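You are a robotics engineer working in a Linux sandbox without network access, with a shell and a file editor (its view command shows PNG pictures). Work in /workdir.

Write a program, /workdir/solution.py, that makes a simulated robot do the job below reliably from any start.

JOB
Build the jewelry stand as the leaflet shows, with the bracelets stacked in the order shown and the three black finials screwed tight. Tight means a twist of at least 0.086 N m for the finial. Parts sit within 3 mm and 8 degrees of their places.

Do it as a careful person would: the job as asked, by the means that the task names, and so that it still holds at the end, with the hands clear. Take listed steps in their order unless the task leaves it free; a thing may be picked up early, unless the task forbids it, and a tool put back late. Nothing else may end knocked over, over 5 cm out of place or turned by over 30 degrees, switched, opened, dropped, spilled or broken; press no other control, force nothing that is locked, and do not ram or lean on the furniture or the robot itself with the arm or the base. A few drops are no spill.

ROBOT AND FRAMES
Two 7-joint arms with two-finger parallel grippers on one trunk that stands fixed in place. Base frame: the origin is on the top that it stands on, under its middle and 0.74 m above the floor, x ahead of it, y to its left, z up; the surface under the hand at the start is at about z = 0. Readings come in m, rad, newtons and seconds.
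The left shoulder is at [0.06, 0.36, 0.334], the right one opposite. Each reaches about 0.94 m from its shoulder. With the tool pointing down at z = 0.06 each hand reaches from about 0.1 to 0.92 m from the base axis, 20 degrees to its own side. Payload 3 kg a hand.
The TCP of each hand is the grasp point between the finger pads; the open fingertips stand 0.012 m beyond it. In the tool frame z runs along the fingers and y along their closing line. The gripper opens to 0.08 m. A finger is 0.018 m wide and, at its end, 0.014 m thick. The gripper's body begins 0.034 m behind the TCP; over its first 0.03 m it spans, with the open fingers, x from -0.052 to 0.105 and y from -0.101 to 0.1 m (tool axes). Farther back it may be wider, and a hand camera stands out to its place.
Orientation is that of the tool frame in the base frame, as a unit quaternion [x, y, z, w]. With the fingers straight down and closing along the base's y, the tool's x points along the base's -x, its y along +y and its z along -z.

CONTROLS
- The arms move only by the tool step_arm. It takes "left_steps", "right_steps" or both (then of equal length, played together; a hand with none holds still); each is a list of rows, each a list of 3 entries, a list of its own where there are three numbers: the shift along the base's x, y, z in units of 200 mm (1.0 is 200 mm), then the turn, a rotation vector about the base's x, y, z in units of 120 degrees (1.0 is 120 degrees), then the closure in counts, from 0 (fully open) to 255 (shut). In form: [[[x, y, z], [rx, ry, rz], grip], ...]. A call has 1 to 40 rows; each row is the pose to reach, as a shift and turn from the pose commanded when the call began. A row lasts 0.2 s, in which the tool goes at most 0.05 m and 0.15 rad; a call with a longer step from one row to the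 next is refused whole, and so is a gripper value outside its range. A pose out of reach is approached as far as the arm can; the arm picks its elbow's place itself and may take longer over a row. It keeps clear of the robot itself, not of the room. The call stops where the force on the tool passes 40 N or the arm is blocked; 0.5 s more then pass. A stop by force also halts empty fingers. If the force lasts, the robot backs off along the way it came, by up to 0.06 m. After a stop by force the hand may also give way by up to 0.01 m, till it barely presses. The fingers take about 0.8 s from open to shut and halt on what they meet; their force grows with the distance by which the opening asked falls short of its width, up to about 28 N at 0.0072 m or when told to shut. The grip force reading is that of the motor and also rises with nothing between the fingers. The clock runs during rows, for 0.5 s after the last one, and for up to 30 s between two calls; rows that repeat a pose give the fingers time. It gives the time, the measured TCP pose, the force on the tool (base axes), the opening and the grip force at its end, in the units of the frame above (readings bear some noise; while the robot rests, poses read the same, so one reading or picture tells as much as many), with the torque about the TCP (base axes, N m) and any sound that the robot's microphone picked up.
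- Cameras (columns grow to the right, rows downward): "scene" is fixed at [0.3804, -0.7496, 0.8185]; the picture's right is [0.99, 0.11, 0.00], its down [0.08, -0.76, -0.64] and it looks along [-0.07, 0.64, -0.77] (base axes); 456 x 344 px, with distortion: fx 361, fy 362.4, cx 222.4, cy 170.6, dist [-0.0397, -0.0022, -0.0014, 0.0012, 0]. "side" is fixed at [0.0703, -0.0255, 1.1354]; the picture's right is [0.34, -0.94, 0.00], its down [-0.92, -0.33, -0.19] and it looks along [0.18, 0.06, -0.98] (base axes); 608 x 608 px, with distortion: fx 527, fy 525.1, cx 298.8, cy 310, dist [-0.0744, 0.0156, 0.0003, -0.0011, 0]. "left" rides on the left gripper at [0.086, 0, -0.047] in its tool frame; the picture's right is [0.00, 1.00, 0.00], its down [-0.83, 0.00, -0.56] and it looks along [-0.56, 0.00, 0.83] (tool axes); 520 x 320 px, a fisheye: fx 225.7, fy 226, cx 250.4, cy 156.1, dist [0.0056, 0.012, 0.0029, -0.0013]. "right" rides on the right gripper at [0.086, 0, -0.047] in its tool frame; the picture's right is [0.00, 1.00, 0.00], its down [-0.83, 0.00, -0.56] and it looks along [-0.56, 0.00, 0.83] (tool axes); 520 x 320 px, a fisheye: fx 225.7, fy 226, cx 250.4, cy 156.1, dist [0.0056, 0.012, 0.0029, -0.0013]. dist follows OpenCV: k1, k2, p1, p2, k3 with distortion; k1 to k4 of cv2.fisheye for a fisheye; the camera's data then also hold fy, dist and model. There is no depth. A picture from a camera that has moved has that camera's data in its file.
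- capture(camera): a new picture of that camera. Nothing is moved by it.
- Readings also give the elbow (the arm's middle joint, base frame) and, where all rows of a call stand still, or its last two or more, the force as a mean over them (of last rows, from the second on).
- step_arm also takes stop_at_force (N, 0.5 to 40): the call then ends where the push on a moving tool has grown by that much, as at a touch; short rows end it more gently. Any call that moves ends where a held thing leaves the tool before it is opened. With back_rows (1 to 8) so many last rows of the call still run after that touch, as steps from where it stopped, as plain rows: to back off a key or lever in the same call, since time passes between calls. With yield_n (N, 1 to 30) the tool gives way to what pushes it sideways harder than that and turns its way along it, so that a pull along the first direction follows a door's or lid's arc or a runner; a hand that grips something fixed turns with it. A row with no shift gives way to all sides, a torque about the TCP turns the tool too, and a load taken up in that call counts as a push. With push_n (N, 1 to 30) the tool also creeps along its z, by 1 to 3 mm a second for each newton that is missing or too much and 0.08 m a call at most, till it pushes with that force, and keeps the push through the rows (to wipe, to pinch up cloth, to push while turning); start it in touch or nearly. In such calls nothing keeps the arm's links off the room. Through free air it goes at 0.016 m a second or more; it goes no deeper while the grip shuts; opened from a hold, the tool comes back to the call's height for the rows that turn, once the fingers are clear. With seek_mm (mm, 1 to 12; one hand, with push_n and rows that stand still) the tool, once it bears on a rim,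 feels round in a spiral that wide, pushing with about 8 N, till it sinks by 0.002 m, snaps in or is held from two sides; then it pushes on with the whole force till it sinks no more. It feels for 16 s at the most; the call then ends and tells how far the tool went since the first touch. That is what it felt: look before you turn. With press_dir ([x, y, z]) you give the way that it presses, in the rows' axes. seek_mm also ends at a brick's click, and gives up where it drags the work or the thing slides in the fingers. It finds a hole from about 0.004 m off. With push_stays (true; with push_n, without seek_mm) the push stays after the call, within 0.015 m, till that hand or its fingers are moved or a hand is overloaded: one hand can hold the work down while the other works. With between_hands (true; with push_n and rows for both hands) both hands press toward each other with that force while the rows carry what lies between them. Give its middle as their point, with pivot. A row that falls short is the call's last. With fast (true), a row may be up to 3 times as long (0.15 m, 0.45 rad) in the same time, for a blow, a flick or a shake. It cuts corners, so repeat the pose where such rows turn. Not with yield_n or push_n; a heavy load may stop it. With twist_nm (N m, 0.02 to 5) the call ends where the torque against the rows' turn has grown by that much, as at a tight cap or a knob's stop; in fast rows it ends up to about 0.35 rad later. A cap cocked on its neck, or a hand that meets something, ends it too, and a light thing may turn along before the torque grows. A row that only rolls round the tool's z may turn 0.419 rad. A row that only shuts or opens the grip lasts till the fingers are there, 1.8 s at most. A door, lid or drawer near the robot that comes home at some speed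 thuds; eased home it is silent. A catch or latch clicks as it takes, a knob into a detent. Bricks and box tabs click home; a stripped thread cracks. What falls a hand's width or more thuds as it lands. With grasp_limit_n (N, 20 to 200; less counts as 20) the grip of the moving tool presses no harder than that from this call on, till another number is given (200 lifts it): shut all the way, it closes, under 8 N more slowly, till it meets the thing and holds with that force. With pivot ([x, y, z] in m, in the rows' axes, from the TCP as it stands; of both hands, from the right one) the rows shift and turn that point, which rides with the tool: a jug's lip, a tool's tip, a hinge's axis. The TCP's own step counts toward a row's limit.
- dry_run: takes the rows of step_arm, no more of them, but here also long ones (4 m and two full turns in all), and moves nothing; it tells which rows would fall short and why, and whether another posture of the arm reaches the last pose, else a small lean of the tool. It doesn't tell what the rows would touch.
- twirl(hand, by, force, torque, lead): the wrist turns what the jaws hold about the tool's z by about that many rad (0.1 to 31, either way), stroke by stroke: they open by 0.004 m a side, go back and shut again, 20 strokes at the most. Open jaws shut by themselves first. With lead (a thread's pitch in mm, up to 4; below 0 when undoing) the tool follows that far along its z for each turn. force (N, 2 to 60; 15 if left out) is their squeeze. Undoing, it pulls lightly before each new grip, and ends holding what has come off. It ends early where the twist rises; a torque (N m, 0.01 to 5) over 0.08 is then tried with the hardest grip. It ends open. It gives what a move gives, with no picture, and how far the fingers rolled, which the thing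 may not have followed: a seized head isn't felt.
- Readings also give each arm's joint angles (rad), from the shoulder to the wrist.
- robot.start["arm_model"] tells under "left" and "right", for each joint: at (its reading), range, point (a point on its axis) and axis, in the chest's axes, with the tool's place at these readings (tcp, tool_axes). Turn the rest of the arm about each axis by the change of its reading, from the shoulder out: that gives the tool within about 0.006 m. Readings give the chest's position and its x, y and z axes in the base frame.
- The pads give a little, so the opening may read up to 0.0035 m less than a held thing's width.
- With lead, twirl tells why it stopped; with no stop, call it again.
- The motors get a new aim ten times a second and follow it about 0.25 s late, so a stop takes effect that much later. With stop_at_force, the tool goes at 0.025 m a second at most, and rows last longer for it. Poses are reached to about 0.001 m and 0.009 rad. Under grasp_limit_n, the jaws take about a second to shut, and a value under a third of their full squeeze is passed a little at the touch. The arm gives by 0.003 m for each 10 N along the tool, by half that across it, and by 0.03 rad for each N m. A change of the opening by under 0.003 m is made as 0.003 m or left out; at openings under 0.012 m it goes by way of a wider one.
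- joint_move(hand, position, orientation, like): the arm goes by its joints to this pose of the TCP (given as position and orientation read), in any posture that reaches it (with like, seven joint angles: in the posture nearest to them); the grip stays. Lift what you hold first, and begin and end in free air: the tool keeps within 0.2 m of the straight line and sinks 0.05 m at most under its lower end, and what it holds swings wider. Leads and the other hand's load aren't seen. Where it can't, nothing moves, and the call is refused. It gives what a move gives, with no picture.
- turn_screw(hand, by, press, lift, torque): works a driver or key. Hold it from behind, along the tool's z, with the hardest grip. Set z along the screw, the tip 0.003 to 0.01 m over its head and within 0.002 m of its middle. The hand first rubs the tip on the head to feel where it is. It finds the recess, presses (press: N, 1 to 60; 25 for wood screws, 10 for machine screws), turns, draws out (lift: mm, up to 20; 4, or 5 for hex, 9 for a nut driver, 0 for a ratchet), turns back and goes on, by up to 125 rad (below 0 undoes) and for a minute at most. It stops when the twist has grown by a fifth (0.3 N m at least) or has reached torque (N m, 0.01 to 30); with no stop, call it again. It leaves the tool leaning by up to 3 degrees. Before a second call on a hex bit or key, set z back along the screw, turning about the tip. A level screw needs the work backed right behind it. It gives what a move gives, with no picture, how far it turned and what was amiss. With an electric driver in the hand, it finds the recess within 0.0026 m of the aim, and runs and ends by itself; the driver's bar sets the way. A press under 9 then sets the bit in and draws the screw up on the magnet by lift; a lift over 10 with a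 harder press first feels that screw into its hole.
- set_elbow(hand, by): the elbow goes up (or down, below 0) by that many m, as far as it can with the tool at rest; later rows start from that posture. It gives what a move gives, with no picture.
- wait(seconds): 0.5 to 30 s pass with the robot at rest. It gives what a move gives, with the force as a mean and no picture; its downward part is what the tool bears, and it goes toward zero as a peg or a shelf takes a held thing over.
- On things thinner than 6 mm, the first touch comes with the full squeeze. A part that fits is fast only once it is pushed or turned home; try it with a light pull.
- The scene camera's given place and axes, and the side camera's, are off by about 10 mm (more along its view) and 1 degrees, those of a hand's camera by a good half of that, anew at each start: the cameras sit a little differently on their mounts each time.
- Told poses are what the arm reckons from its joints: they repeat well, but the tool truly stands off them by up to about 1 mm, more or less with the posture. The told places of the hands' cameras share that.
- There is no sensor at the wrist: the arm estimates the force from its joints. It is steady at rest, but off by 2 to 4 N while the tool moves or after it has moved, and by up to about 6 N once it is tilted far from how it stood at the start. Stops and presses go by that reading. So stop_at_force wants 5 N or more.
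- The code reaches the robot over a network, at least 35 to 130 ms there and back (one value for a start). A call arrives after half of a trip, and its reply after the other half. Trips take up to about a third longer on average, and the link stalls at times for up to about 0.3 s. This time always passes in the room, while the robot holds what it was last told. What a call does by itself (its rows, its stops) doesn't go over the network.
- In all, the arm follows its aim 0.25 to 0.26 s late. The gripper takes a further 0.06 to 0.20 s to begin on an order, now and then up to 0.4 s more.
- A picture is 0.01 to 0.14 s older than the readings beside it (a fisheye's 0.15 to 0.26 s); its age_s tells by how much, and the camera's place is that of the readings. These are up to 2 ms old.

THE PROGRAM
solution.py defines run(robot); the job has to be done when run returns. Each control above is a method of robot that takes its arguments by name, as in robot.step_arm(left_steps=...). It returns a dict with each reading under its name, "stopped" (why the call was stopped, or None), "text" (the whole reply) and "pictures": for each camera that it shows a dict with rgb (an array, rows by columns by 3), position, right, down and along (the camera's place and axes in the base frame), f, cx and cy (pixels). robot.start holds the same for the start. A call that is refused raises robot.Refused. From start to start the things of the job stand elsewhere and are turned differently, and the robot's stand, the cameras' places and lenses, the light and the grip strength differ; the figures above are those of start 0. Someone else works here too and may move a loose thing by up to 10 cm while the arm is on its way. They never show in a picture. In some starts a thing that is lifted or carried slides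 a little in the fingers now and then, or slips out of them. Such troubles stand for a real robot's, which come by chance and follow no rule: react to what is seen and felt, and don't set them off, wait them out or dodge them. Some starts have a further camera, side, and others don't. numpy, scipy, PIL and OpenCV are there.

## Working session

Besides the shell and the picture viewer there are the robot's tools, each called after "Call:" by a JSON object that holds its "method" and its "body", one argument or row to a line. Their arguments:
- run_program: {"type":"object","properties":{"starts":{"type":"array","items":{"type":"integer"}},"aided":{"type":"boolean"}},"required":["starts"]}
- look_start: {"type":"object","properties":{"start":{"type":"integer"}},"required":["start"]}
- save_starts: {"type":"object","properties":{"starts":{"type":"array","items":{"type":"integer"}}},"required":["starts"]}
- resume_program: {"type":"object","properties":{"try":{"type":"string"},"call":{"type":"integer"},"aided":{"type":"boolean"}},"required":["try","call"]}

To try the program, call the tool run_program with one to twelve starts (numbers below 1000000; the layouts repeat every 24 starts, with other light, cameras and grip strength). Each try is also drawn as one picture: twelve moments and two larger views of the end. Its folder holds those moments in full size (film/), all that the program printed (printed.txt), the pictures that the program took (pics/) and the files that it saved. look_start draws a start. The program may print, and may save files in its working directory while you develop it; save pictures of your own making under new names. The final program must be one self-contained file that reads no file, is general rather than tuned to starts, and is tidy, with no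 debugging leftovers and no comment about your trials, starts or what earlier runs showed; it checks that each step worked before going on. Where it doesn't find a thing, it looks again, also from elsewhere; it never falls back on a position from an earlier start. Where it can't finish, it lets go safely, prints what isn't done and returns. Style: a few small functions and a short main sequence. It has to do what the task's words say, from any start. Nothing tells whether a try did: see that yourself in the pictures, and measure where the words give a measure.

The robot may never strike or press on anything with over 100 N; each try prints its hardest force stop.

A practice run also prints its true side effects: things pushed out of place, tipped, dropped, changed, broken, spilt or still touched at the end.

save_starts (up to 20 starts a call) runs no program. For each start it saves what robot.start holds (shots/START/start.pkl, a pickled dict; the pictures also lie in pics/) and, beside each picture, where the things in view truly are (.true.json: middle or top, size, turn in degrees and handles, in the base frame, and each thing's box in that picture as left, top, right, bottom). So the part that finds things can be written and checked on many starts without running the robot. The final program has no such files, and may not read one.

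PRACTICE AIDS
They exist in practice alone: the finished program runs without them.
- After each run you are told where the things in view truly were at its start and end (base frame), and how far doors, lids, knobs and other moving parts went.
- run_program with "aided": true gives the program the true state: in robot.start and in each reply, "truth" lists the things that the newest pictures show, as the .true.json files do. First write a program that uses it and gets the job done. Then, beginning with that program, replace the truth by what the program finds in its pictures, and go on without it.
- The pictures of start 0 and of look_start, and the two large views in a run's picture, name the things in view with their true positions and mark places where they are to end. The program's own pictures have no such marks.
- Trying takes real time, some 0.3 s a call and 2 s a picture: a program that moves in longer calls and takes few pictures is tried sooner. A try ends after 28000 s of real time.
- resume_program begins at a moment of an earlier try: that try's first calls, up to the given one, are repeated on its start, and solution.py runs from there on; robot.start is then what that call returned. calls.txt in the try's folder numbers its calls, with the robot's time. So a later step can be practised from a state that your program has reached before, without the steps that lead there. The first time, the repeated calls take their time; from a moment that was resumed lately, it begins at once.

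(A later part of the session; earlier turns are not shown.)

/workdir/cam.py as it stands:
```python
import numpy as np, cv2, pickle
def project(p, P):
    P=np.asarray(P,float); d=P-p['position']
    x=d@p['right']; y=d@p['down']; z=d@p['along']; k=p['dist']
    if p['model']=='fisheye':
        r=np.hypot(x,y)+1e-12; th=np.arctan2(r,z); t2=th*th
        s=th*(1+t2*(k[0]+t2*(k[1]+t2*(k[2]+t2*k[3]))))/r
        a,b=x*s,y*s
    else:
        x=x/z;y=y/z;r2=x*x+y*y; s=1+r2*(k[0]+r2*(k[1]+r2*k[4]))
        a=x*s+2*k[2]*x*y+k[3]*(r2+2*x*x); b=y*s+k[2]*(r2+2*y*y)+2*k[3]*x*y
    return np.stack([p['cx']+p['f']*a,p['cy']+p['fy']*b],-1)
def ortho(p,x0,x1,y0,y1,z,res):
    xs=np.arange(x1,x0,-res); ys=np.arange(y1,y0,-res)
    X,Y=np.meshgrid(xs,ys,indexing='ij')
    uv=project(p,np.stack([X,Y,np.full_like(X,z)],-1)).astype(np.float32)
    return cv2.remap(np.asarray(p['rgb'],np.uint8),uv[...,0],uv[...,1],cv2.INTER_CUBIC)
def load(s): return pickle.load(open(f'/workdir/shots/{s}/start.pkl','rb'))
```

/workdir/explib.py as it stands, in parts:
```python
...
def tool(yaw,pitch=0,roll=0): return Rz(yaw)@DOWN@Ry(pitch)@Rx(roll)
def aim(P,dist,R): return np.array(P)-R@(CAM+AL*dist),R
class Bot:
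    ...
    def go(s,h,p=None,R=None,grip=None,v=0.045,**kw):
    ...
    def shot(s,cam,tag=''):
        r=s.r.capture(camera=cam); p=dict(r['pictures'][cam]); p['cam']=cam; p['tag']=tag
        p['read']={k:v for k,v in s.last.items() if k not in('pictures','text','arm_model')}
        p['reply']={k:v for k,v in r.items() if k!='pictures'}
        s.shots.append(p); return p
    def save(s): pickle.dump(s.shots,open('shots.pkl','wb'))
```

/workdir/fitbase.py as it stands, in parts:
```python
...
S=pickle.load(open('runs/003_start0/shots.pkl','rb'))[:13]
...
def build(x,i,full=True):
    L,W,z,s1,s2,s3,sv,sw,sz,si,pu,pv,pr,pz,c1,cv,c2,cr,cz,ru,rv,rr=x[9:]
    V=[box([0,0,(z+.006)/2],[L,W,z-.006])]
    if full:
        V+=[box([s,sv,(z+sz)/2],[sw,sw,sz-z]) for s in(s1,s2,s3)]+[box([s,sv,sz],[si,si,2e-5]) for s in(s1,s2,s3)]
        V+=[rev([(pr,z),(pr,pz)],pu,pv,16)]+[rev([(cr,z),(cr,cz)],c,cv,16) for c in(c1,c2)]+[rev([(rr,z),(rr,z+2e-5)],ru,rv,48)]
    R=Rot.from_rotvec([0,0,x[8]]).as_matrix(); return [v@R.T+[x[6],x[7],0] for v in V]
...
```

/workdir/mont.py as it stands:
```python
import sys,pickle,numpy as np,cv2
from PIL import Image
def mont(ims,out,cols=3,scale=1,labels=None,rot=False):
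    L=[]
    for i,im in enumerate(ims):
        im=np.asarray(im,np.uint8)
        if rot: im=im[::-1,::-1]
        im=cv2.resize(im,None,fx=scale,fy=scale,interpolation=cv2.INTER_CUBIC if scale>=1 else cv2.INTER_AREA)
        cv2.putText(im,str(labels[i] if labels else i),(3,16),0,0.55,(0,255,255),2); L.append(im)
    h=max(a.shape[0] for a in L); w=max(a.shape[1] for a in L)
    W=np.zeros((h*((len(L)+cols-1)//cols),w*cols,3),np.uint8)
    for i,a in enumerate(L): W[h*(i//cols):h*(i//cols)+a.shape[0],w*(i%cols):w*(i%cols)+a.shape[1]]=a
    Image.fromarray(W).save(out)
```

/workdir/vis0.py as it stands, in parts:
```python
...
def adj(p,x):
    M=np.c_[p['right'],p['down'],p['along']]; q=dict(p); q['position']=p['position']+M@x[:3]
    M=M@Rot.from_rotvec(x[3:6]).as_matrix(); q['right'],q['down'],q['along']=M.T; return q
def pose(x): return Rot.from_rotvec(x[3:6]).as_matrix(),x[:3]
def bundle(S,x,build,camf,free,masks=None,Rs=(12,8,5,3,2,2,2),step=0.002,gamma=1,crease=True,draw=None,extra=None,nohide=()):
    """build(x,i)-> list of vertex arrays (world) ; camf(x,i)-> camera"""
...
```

View /workdir/v/a.png

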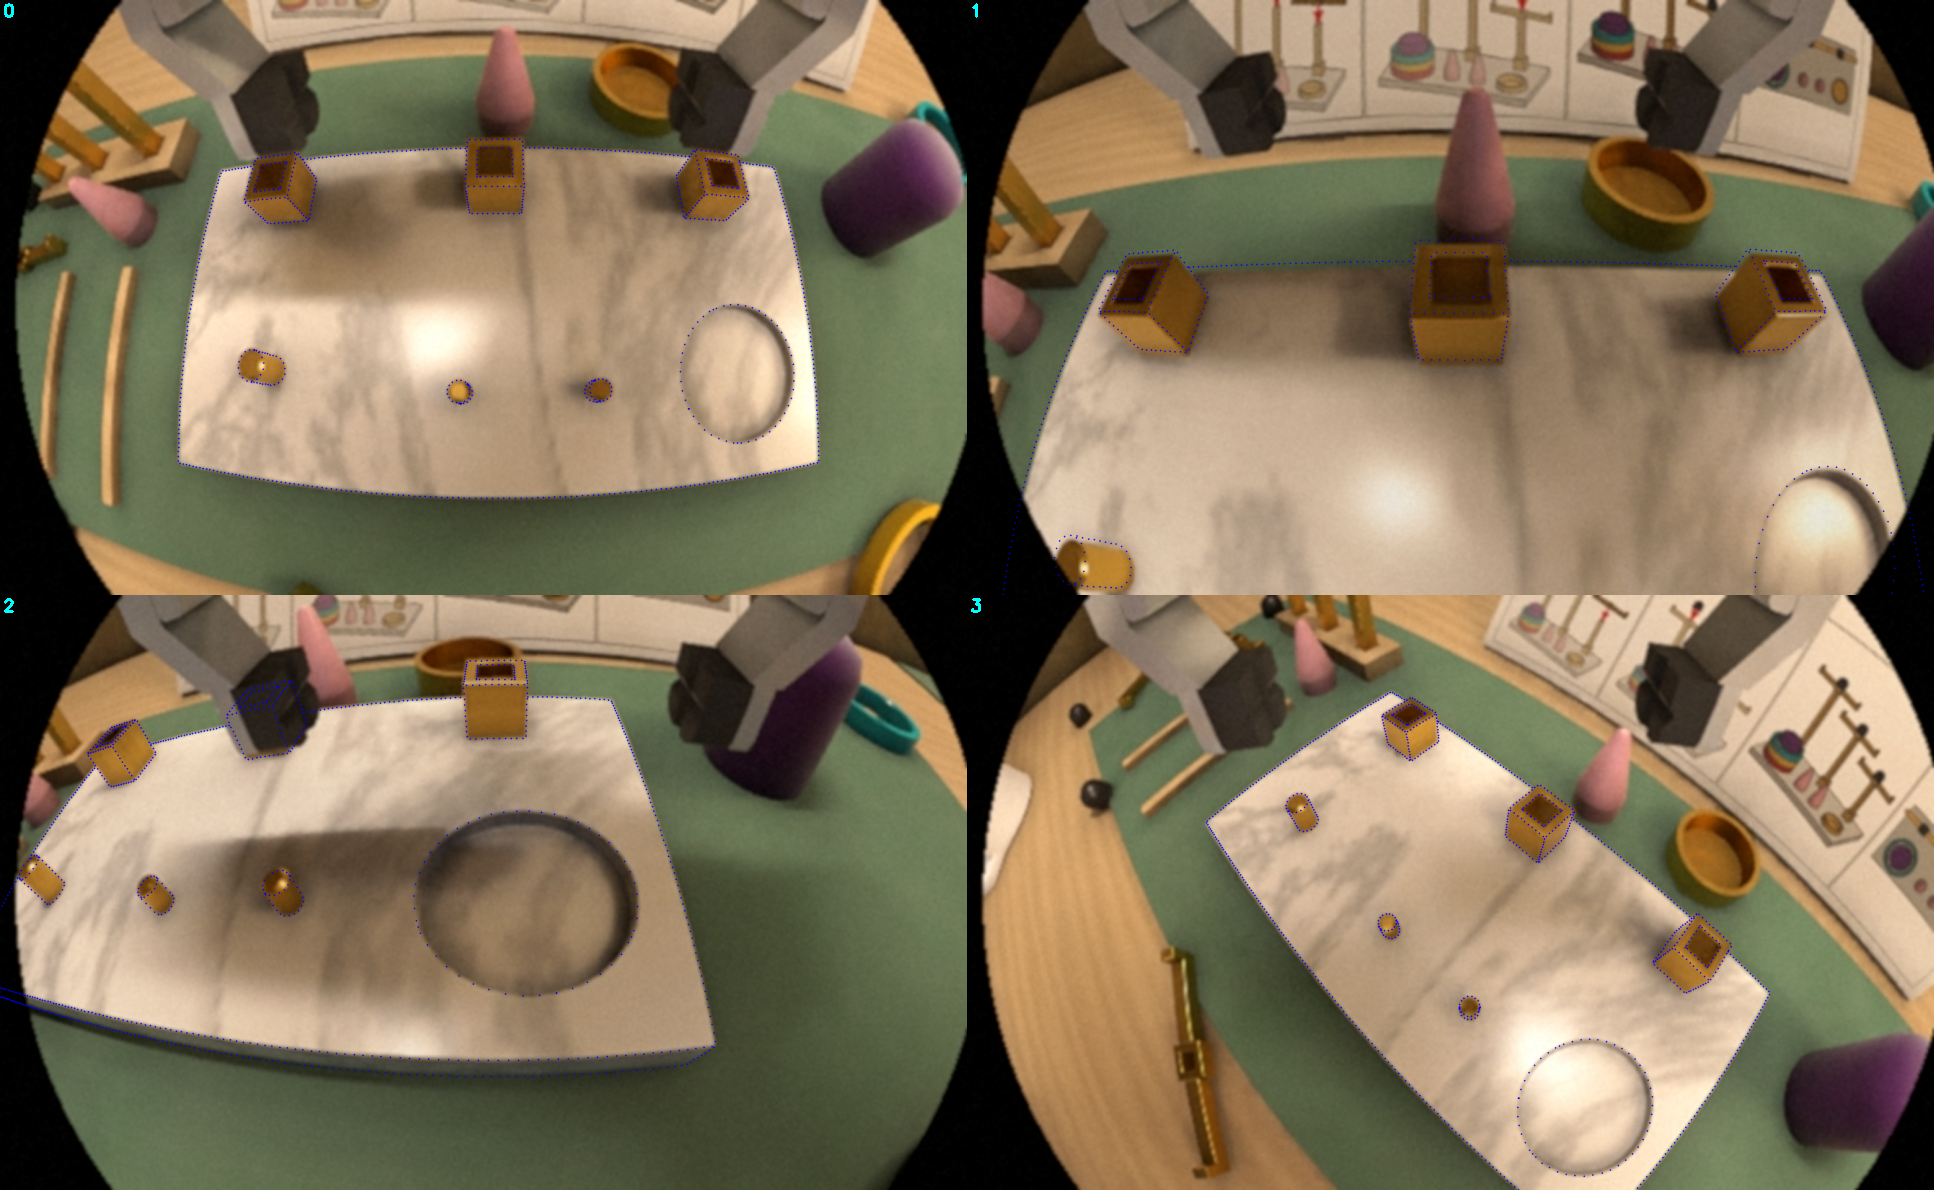

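```bash
cd /workdir; cat > fitbase2.py <<'E'
from fitbase import *
x=np.load('xbase.npy')
per=[]
import io,contextlib
for i in range(13):
    c=adj(S[i],x)
    with contextlib.redirect_stdout(io.StringIO()) as f:
        y=bundle([S[i]],np.zeros(6),lambda y,j:build(x,0),lambda y,j:adj(c,y),list(range(6)),[m],Rs=(4,3,2,2,1.5))
    c2=adj(c,y); M=np.c_[c['right'],c['down'],c['along']]; M2=np.c_[c2['right'],c2['down'],c2['along']]
    C=np.array([.346,-.05,.024]); app=c['position']+M@M2.T@(C-c2['position'])
    rd=S[i]['read']; Rt=Rot.from_quat(rd['right_orientation']).as_matrix()
    print(i,f.getvalue().strip(),'cam shift',M@y[:3]*1000,'rot',M@y[3:]*1000,'app',(app-C)*1000,'age',S[i]['age_s'],Rt.T@(S[i]['position']-rd['right_position'])*1000)
    per.append(y)
n=len(x); X=np.r_[x,np.zeros(6),np.concatenate(per)]
def camf2(X,i):
    c=adj(adj(S[i],X),X[n+6+6*i:n+12+6*i]); k=X[n:n+6]
    c['f']=c['f']*(1+k[0]); c['fy']=c['fy']*(1+k[1]); c['cx']=c['cx']+k[2]*225; c['cy']=c['cy']+k[3]*225; c['dist']=c['dist']+np.r_[k[4:6],0,0]; return c
for g in (1,2.2):
    X=bundle(S,X,lambda X,i:build(X[:n],i),camf2,list(range(12,n+5))+list(range(n+6,len(X))),[m]*13,Rs=(2,1.5,1.5),gamma=g)
    print(X[9:n]*1000, X[n:n+6]*1000)
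print(S[3]['reply'].keys())
E
time python3 fitbase2.py
```

```text
0 median res 0.157 n 984 cam shift [ 1.17  0.68 -0.13] rot [-0.32  2.67 -0.71] app [-0.36 -0.52  0.27] age 0.168 [ 85.01  -0.08 -47.27]
1 median res 0.142 n 916 cam shift [ 0.96  0.6  -0.33] rot [-1.49  2.89  1.03] app [-0.13 -0.17  0.33] age 0.182 [ 85.31  -0.14 -47.46]
2 median res 0.202 n 1024 cam shift [0.26 0.01 0.19] rot [-0.54  1.83  0.17] app [0.09 0.07 0.04] age 0.162 [ 85.3   -0.03 -47.3 ]
3 median res 0.145 n 817 cam shift [0.76 0.32 0.11] rot [-1.56  5.75  0.72] app [ 0.11 -0.12  0.09] age 0.164 [ 85.5    0.17 -47.24]
4 median res 0.164 n 831 cam shift [-0.1  -0.01 -0.15] rot [ 2.23 -1.47 -2.69] app [-0.   -0.24  0.26] age 0.181 [ 85.39   0.5  -47.74]
5 median res 0.155 n 856 cam shift [0.13 0.56 0.25] rot [-2.24 -0.07 -1.67] app [-0.24 -0.09 -0.13] age 0.164 [ 85.59  -0.54 -47.25]
6 median res 0.144 n 946 cam shift [0.07 1.34 0.42] rot [-7.33  0.86  0.41] app [0.16 0.07 0.56] age 0.186 [ 85.34  -0.66 -47.22]
7 median res 0.16 n 965 cam shift [-0.93  0.59  0.3 ] rot [-2.19 -4.14  2.11] app [0.18 0.04 0.12] age 0.165 [ 86.21  -0.23 -47.07]
8 median res 0.168 n 976 cam shift [-1.16 -0.59  0.88] rot [ 0.72 -5.49 -2.21] app [-0.17  0.08 -0.03] age 0.178 [ 86.21  -0.22 -47.24]
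9 median res 0.119 n 914 cam shift [-0.35  0.8   0.13] rot [-1.7  -1.63  3.42] app [-0.11 -0.31 -0.13] age 0.173 [ 85.53  -0.29 -47.25]
10 median res 0.334 n 550 cam shift [0.92 0.48 0.65] rot [-1.36 -2.5   0.14] app [-1.15 -0.34 -0.67] age 0.172 [ 85.68  -0.38 -46.91]
11 median res 0.257 n 747 cam shift [ 0.38 -0.08  0.08] rot [-0.77  0.48 -1.02] app [-0.35  0.23 -0.03] age 0.174 [ 85.12   0.21 -47.48]
12 median res 0.253 n 626 cam shift [0.12 0.01 0.31] rot [0.04 3.83 0.04] app [ 0.19 -0.02  0.03] age 0.166 [ 84.81   0.44 -47.34]
median res 0.169 n 11154
[276.   140.    23.93 -90.07  -0.04  89.81  48.04  20.54  45.86  12.52 -88.22 -26.01   5.82  40.27 -12.24 -32.    35.86   3.91  33.51  97.87 -28.03  28.1 ] [-7.36 -9.59  0.69 -0.83  4.51  0.  ]
median res 0.148 n 10754
[276.   140.    23.93 -90.61  -0.21  90.09  48.23  20.96  45.98  13.07 -88.61 -26.14   6.11  40.76 -12.47 -32.06  35.81   4.09  33.87  98.19 -28.05  28.31] [ 0.92 -0.12  1.29  2.38  2.12  0.  ]
dict_keys(['stopped', 'text', 'taken', 'truth'])
real	0m7.089s
user	0m8.142s
sys	0m0.104s
```

```bash
cd /workdir
cat explib.py > solution.py; cat >> solution.py <<'E'
def run(robot):
    b=Bot(robot)
    try:
        for h in('left','right'):
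            p,R=b.pose(h); b.go(h,[p[0]-0.02,p[1],0.36])
        b.go('right',[0.42,-0.2,0.33],tool(0))
        for i in range(4):
            r=robot.wait(seconds=0.5); print(r['time_s'],r['right_position'],r['right_orientation'],r['right_ft_force'],r['right_wrist_torque'])
        for ax in range(3):
            out=[]
            for d in [1]*6+[-1]*9+[1]*3:
                v=[0,0,0]; v[ax]=d*0.0004/0.2
                r=robot.step_arm(right_steps=[[v,[0,0,0],0]]); out.append(r['right_position']+[r['right_ft_force'][ax]/1000])
            print(((np.array(out)-out[0])*1000).round(1).T.tolist())
        b.last=r
        # left camera looks level at the right hand
        Rl=tool(-90,-56)
        b.go('left',[0.42,0.3,0.36],tool(-90))
        b.go('left',*aim([0.42,-0.1,0.39],0.2,Rl))
        for yaw,g in((0,0),(45,0),(90,0),(180,0),(90,255)):
            b.go('right',[0.42,-0.1,0.33],tool(yaw),g); b.last=robot.wait(seconds=1); b.shot('left','hand')
        b.go('right',[0.42,-0.1,0.25],tool(0),0); b.last=robot.wait(seconds=1); b.shot('left','hand')
        b.go('right',[0.42,-0.03,0.38],tool(90),0); b.last=robot.wait(seconds=1); b.shot('left','hand')
        b.go('right',[0.42,-0.1,0.38],tool(0),0); b.last=robot.wait(seconds=1); b.shot('left','hand')
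        b.go('right',[0.42,-0.25,0.33],tool(0),0)
        b.go('left',[0.42,0.2,0.36],tool(-90))
        C=[0.346,-0.05,0.024]
        for yaw,pitch,d in[(-90,34,0.36),(-90,0,0.25),(-180,0,0.25),(0,0,0.25),(0,25,0.2),(-45,10,0.2)]:
            b.go('left',*aim(C,d,tool(yaw,pitch))) if yaw or pitch else (b.go('left',None,tool(-90)),b.go('left',*aim(C,d,tool(yaw,pitch))))
            b.last=robot.wait(seconds=1); b.shot('left','base')
        for P,d,yaw,pitch in[((0.197,-0.013,0.013),0.14,-28,0),((0.197,-0.013,0.013),0.14,-28,20),((0.197,-0.013,0.013),0.12,-118,0),((0.197,-0.013,0.013),0.10,-208,0),((0.197,-0.013,0.013),0.10,-208,-25),((0.209,0.15,0.016),0.11,-208,0)]:
            b.go('left',*aim(P,d,tool(yaw,pitch))); b.last=robot.wait(seconds=1); b.shot('left','bar')
        b.go('left',[0.3,0.1,0.34],tool(-180))
        b.go('left',[0.35,0.36,0.34],tool(-180))
        for p,like in(([0.23,0.39,0.2],[0.6,-0.6,-0.6,2.8,2.4,-0.4,0]),([0.213,0.393,0.1],[0.6,-0.3,-0.6,2.8,2.4,-0.4,0])):
            try:
                b.last=r=robot.joint_move(hand='left',position=p,orientation=list(Rot.from_matrix(tool(180)).as_quat()),like=like); print(r['text'][:500])
            except robot.Refused as e: print('refused',e)
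        b.shot('scene')
        b.go('left',[0.213,0.393,0.05],tool(180)); b.last=robot.wait(seconds=1); b.shot('left','finial')
        b.go('left',[0.213,0.393,0.016],tool(180)); b.last=robot.wait(seconds=1); b.shot('left','finial')
        b.go('left',None,None,255); print(b.last['text'][:400]); b.go('left',[0.213,0.393,0.1],tool(180));b.last=robot.wait(seconds=1); b.shot('left','finial')
    finally:
        b.save()
E
```

```text
(no output)
```

Call:
{"method": "run_program", "body": {
  "starts": [0]
}}

```text
start 0: the program ran to its end; ended at 158 s after 141 calls; force stops 1, the hardest at 48 N; side effects: none; picture: runs/004_start0/film.png
truly, at the start (base frame, m): marble base middle [0.346, -0.05, 0.026], turned -90.0 degrees; bracelet column middle [0.404, -0.26, 0.042], turned -34.0 degrees; resin bracelet middle [0.218, -0.394, 0.014], turned 129.0 degrees; resin bracelet middle [0.198, -0.276, 0.012], turned 176.0 degrees; resin bracelet middle [0.479, -0.406, 0.014], turned -68.0 degrees; ring cone middle [0.399, 0.16, 0.035], turned -177.0 degrees; ring cone middle [0.447, -0.054, 0.035], turned 84.0 degrees; earring cup middle [0.464, -0.125, 0.015], turned -90.0 degrees; tall brass post middle [0.441, 0.205, 0.111], turned -90.0 degrees; necklace bar middle [0.306, 0.36, 0.01], turned 42.0 degrees; medium brass post middle [0.441, 0.26, 0.091], turned -90.0 degrees; necklace bar middle [0.384, 0.299, 0.015], turned -84.0 degrees; short brass post middle [0.441, 0.15, 0.071], turned -90.0 degrees; necklace bar middle [0.197, -0.013, 0.013], turned 62.0 degrees; finial middle [0.213, 0.393, 0.012], turned 94.0 degrees; finial middle [0.209, 0.218, 0.016], turned -105.0 degrees
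truly, at the end (base frame, m): marble base middle [0.346, -0.05, 0.026], turned -90.0 degrees; bracelet column middle [0.404, -0.26, 0.042], turned -34.0 degrees; resin bracelet middle [0.218, -0.394, 0.014], turned 129.0 degrees; resin bracelet middle [0.198, -0.276, 0.012], turned 176.0 degrees; resin bracelet middle [0.479, -0.406, 0.014], turned -68.0 degrees; ring cone middle [0.399, 0.16, 0.035], turned -177.0 degrees; ring cone middle [0.447, -0.054, 0.035], turned 84.0 degrees; earring cup middle [0.464, -0.125, 0.015], turned -90.0 degrees; tall brass post middle [0.441, 0.205, 0.111], turned -90.0 degrees; necklace bar middle [0.306, 0.36, 0.01], turned 42.0 degrees; medium brass post middle [0.441, 0.26, 0.091], turned -90.0 degrees; necklace bar middle [0.384, 0.299, 0.015], turned -84.0 degrees; short brass post middle [0.441, 0.15, 0.071], turned -90.0 degrees; necklace bar middle [0.197, -0.013, 0.013], turned 62.0 degrees; finial middle [0.213, 0.393, 0.012], turned 94.0 degrees; finial middle [0.209, 0.218, 0.016], turned -105.0 degrees
  0.3] [-0.25 -0.06 -0.02] None F [0.2, -0.3, -0.7] w 0.0799 q [0.929, 0.152, 0.25, 2.712, -0.133, 0.279, 0.813] 2.6s []
left go [ 0.2238 -0.0273  0.0751] err mm [-0.2  0.3 -0.2] [ 0.17  0.26 -0.1 ] None F [-0.1, -1.2, -1.7] w 0.0799 q [0.756, 0.295, 0.342, 2.454, 0.159, 0.709, 0.473] 0.6s []
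left go [ 0.1883 -0.0294  0.0652] err mm [ 0.3 -0.  -0.1] [-0.06  0.1   0.26] None F [0.1, 0.2, -0.1] w 0.0799 q [0.719, 0.251, 0.445, 2.665, -0.407, 0.269, -0.51] 1.3s []
left go [0.1707 0.001  0.0487] err mm [-0.2  0.3  0. ] [-0.39 -0.14 -0.13] None F [-0.3, -0.6, -1.0] w 0.0799 q [0.483, 0.307, 0.604, 2.719, -0.824, 0.234, -1.759] 1.4s []
left go [ 0.1865 -0.0074  0.0579] err mm [ 0.3  0.3 -0.4] [0.05 0.34 0.04] None F [-0.7, -2.0, 0.4] w 0.0799 q [0.07, 0.557, 0.967, 2.501, -0.333, 0.73, -2.285] 0.7s []
left go [0.1877 0.1614 0.06  ] err mm [ 0.6 -1.  -1.1] [-0.28 -0.17  0.12] None F [0.2, -0.1, -1.3] w 0.0799 q [2.861, 0.389, -1.368, 3.033, 1.515, 0.379, -3.629] 2.1s []
left go [0.3  0.1  0.34] err mm [-111.7   60.5 -281.2] [ -0.12  -0.23 -27.88] None F [0.2, -0.1, -1.2] w 0.0799 q [2.859, 0.389, -1.367, 3.033, 1.511, 0.379, -3.625] 0.4s []
left go [0.35 0.36 0.34] err mm [-160.4 -199.1 -281.2] [ -0.12  -0.23 -27.77] None F [-0.1, -0.1, -0.8] w 0.0799 q [2.852, 0.391, -1.365, 3.032, 1.51, 0.38, -3.629] 0.4s []
refused it found no way there; nothing moved
refused it found no way there; nothing moved
left go [0.213 0.393 0.05 ] err mm [ -22.8 -230.3    8.1] [ -0.12  -0.23 -27.77] None F [-0.4, -0.2, -0.5] w 0.0799 q [2.854, 0.417, -1.361, 3.032, 1.536, 0.405, -3.646] 0.4s []
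left go [0.213 0.393 0.016] err mm [ -22.4 -228.5   41. ] [ -0.    -0.23 -27.41] None F [-0.2, -0.4, -0.1] w 0.0799 q [2.857, 0.45, -1.356, 3.032, 1.562, 0.436, -3.655] 0.4s []
left go [0.1907 0.1645 0.057 ] err mm [0.  0.1 0. ] [0. 0. 0.] None F [-0.2, -0.3, -0.1] w 0.0 q [2.855, 0.45, -1.354, 3.032, 1.562, 0.436, -3.655] 0.9s []
time_s: 155.3
left_position: [0.1907, 0.1646, 0.057]
left_orientation: [0.972, -0.237, 0.002, 0.0]
left_ft_force: [-0.2, -0.3, -0.1]
left_mean force: [-0.26, -0.32, -0.16]
left_wrist_torque: [-0.19, -0.04, 0.03]
left_gripper_width: 0.0
left_grip_force: 22.1
left_joint angles: [2.855, 0.45, -1.354, 3.032, 1.562, 0.436, -3.655]
left_elbow: [-0.065, 0.2389, 0.6109]
right_position: [0.4197, -0.2501, 0
left go [0.213 0.393 0.1  ] err mm [ -22.3 -226.8  -43. ] [  0.35  -0.12 -27.07] None F [0.0, -0.3, -0.2] w 0.0 q [2.857, 0.452, -1.356, 3.033, 1.55, 0.438, -3.637] 0.4s []
```

```bash
cd /workdir; sed -n 3,35p runs/004_start0/printed.txt | cut -c1-430 | sed 's/, /,/g;s/err mm//;s/None//'; python3 -c "
from mont import *
S=pickle.load(open('runs/004_start0/shots.pkl','rb'))
print([s['tag'] for s in S])
mont([s['rgb'][:,90:420] for s in S[:8]]+[S[20]['rgb'][:320,:330]],'v/a.png',3,1.6,rot=True)
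mont([s['rgb'][30:290,100:400] for s in S[14:20]],'v/b.png',3,2,rot=True)
"
```

```text
right go [ 0.42 -0.2   0.33]  [-0.1 -1.  -0.5] [ 0.11 -0.11 -0.11]  F [0.2,1.2,0.0] w 0.0799 q [0.302,-0.475,0.106,2.555,0.056,1.056,0.37] 0.7s []
5.2 [0.4203,-0.2008,0.3294] [0.001,1.0,0.0,0.0] [0.1,1.1,0.0] [-0.06,0.05,0.09]
6.3 [0.4203,-0.2008,0.3294] [0.001,1.0,0.0,0.0] [0.1,1.2,0.1] [-0.06,0.05,0.11]
7.4 [0.4203,-0.2008,0.3294] [0.001,1.0,0.0,0.0] [0.3,1.2,0.0] [-0.07,0.05,0.09]
8.5 [0.4203,-0.2008,0.3294] [0.001,1.0,0.0,0.0] [0.3,1.2,0.2] [-0.07,0.07,0.09]
[[0.0,0.0,1.0,1.0,1.8,1.8,1.8,1.8,0.9,0.9,0.0,0.1,0.0,-1.3,-1.2,-1.3,-1.3,0.0],[0.0,0.0,0.0,0.1,0.2,0.3,0.3,0.3,0.2,0.2,-0.1,-0.1,-0.1,1.0,0.9,0.9,0.9,-0.1],[0.0,0.0,0.1,0.1,0.2,0.2,0.1,0.2,0.0,0.0,-0.2,-0.1,-0.1,-0.1,0.0,-0.1,-0.1,0.0],[0.0,-0.2,-0.9,-0.9,-1.2,-1.3,-1.0,-1.2,-0.6,-0.7,-0.2,0.0,-0.1,-0.3,-0.3,-0.3,-0.2,0.2]]
[[0.0,0.0,0.2,0.2,0.2,-0.1,-0.1,0.0,0.0,0.1,0.1,0.1,0.1,0.1,0.4,0.4,0.4,0.4],[0.0,-0.1,0.9,0.8,0.8,1.8,1.7,0.6,0.7,-0.2,-0.1,-0.1,-1.3,-1.2,-2.2,-1.2,-1.3,-1.3],[0.0,0.0,-0.1,-0.2,-0.2,-0.1,-0.1,0.0,0.0,-0.3,-0.3,-0.3,-0.2,-0.2,-0.3,-0.3,-0.4,-0.4],[0.0,-0.1,-0.3,-0.3,-0.3,0.1,0.0,0.5,0.5,0.6,0.6,0.6,0.8,1.0,0.8,0.8,0.7,0.6]]
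[[0.0,0.0,0.0,0.1,0.1,0.0,0.0,-0.1,-0.1,0.0,0.0,0.0,-0.1,-0.1,0.0,0.3,0.2,0.1],[0.0,-0.1,-0.1,-0.3,-0.3,0.0,0.0,-0.2,-0.2,-0.1,-0.1,-0.1,-0.2,-0.2,-0.1,-0.2,-0.2,-0.3],[0.0,-0.1,-0.1,1.1,1.1,2.0,1.9,0.6,0.7,-0.1,0.0,0.0,-1.3,-1.1,-2.2,-1.1,-1.2,-0.1],[0.0,0.2,0.2,0.6,0.3,0.5,0.4,0.7,0.7,0.8,0.9,0.8,0.8,0.8,0.5,0.3,0.3,0.2]]
left go [0.42 0.3  0.36]  [ 0.1  0.2 -0.1] [-0.16 -0.32 -0.  ]  F [1.2,-0.2,0.3] w 0.0799 q [0.335,-0.606,-0.152,2.573,-0.091,1.166,-1.326] 1.3s []
left go [0.42   0.0129 0.4343]  [ 0.2  0.2 -0. ] [ 0.19  0.14 -0.08]  F [2.5,0.7,-2.6] w 0.0799 q [0.901,-0.438,-0.269,2.463,1.051,0.747,-1.63] 1.0s []
right go [ 0.42 -0.1   0.33]  [-0.9  0.5 -0.2] [-0.11  0.    0.  ]  F [-0.5,0.1,-0.3] w 0.0799 q [0.365,-0.319,0.25,2.41,0.089,1.044,0.557] 0.7s []
right go [ 0.42 -0.1   0.33]  [ 0.1  0.  -0.5] [0.11 0.04 0.18]  F [0.1,-0.1,0.6] w 0.0799 q [0.464,-0.311,0.152,2.409,0.054,1.042,-0.208] 0.8s []
right go [ 0.42 -0.1   0.33]  [0.1 0.1 0.2] [-0.08  0.08  0.16]  F [0.1,1.0,-0.4] w 0.0799 q [0.56,-0.307,0.061,2.407,0.021,1.044,-0.965] 0.9s []
right go [ 0.42 -0.1   0.33]  [ 0.1 -0.3 -0.4] [0.23 0.11 0.34]  F [0.4,0.3,0.0] w 0.0799 q [0.756,-0.309,-0.124,2.409,-0.04,1.04,-2.491] 1.4s []
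right go [ 0.42 -0.1   0.33]  [-0.2  0.2  0.2] [-0.08  0.08 -0.32]  F [0.3,0.7,0.1] w 0.0 q [0.545,-0.307,0.077,2.407,0.026,1.044,-0.962] 1.3s []
right go [ 0.42 -0.1   0.25]  [0.  0.3 0.2] [-0.23  0.11  0.  ]  F [-0.2,0.0,1.3] w 0.0799 q [0.353,-0.201,0.274,2.517,0.072,0.822,0.572] 1.3s []
right go [ 0.42 -0.03  0.38]  [-0.6 -0.6 -0.1] [0.08 0.24 0.  ]  F [-0.8,0.5,-0.8] w 0.0799 q [0.546,-0.216,0.182,2.182,0.045,1.173,-0.864] 1.4s []
right go [ 0.42 -0.1   0.38]  [-11.3  28.    1.2] [-0.7  -2.9  32.77] stopped in row 10 (left hand): the force on the tool passed its limit at 48 N (the readings are from after the stop) (hand on the other arm); the commanded pose is now the measured one F [-1.3,0.3,0.1] w 0.0799 q [0.471,-0.356,0.209,2.323,0.045,1.126,0.079] 1.3s []
right go [ 0.42 -0.25  0.33]  [-0.7 -0.7  0. ] [ 0.46  0.23 -0.34]  F [0.1,1.3,0.7] w 0.0799 q [0.243,-0.531,0.047,2.599,0.037,1.075,0.269] 0.8s []
left go [0.42 0.2  0.36]  [ 0.8 -0.1  0.2] [ 0.08 -0.08 -0.16]  F [0.0,-1.2,-0.5] w 0.0799 q [0.459,-0.494,-0.037,2.492,-0.021,1.143,-1.14] 1.0s []
left go [ 0.346  -0.0938  0.2969]  [20.3 81.3 17.4] [-9.5  -0.05  0.16]  F [-0.9,-0.1,-0.3] w 0.0799 q [0.602,0.037,0.379,2.039,-0.248,1.436,-0.506] 1.0s []
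left go [0.346  0.0045 0.1838]  [ 0.5 -0.5  0.4] [0.16 0.16 0.16]  F [0.5,-0.4,-0.5] w 0.0799 q [0.56,-0.023,0.333,2.527,0.012,0.641,-0.684] 0.7s []
left go [ 0.4005 -0.05    0.1838]  [ 0.1  0.2 -0.5] [-0.11 -0.23 -0.34]  F [-0.2,-0.1,-0.4] w 0.0799 q [0.483,0.183,0.394,2.274,-0.112,0.698,-2.19] 1.3s []
left go [ 0.4003 -0.05    0.1834]  [-0.5 -0.1 -0.3] [ 0.08 -0.24  0.16]  F [0.4,-0.5,-1.1] w 0.0799 q [0.621,0.175,0.257,2.274,-0.073,0.698,-0.637] 1.3s []
left go [ 0.2915 -0.05    0.1838]  [ 0.2 -0.3  0.7] [-0.34 -0.11 -0.11]  F [0.5,-1.2,-1.1] w 0.0799 q [0.778,0.012,0.278,2.489,-0.005,0.637,1.058] 1.4s []
left go [ 0.3721 -0.05    0.1425]  [-0.2  0.6 -0.3] [-0.16 -0.04 -0.2 ]  F [-0.3,-1.0,-1.3] w 0.0799 q [0.67,0.342,0.162,2.117,0.311,1.009,0.62] 0.7s []
left go [ 0.3422 -0.0462  0.1452]  [ 0.7 -0.1 -0.6] [ 0.34  0.05 -0.12]  F [1.8,-0.4,-0.6] w 0.0799 q [0.731,0.229,0.223,2.285,-0.033,0.81,0.192] 1.0s []
left go [ 0.2035 -0.0164  0.0818]  [-0.6 -0.1  0.3] [-0.25 -0.06 -0.02]  F [0.2,-0.3,-0.7] w 0.0799 q [0.929,0.152,0.25,2.712,-0.133,0.279,0.813] 2.6s []
left go [ 0.2238 -0.0273  0.0751]  [-0.2  0.3 -0.2] [ 0.17  0.26 -0.1 ]  F [-0.1,-1.2,-1.7] w 0.0799 q [0.756,0.295,0.342,2.454,0.159,0.709,0.473] 0.6s []
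left go [ 0.1883 -0.0294  0.0652]  [ 0.3 -0.  -0.1] [-0.06  0.1   0.26]  F [0.1,0.2,-0.1] w 0.0799 q [0.719,0.251,0.445,2.665,-0.407,0.269,-0.51] 1.3s []
left go [0.1707 0.001  0.0487]  [-0.2  0.3  0. ] [-0.39 -0.14 -0.13]  F [-0.3,-0.6,-1.0] w 0.0799 q [0.483,0.307,0.604,2.719,-0.824,0.234,-1.759] 1.4s []
left go [ 0.1865 -0.0074  0.0579]  [ 0.3  0.3 -0.4] [0.05 0.34 0.04]  F [-0.7,-2.0,0.4] w 0.0799 q [0.07,0.557,0.967,2.501,-0.333,0.73,-2.285] 0.7s []
left go [0.1877 0.1614 0.06  ]  [ 0.6 -1.  -1.1] [-0.28 -0.17  0.12]  F [0.2,-0.1,-1.3] w 0.0799 q [2.861,0.389,-1.368,3.033,1.515,0.379,-3.629] 2.1s []
['hand', 'hand', 'hand', 'hand', 'hand', 'hand', 'hand', 'hand', 'base', 'base', 'base', 'base', 'base', 'base', 'bar', 'bar', 'bar', 'bar', 'bar', 'bar', '', 'finial', 'finial', 'finial']
```

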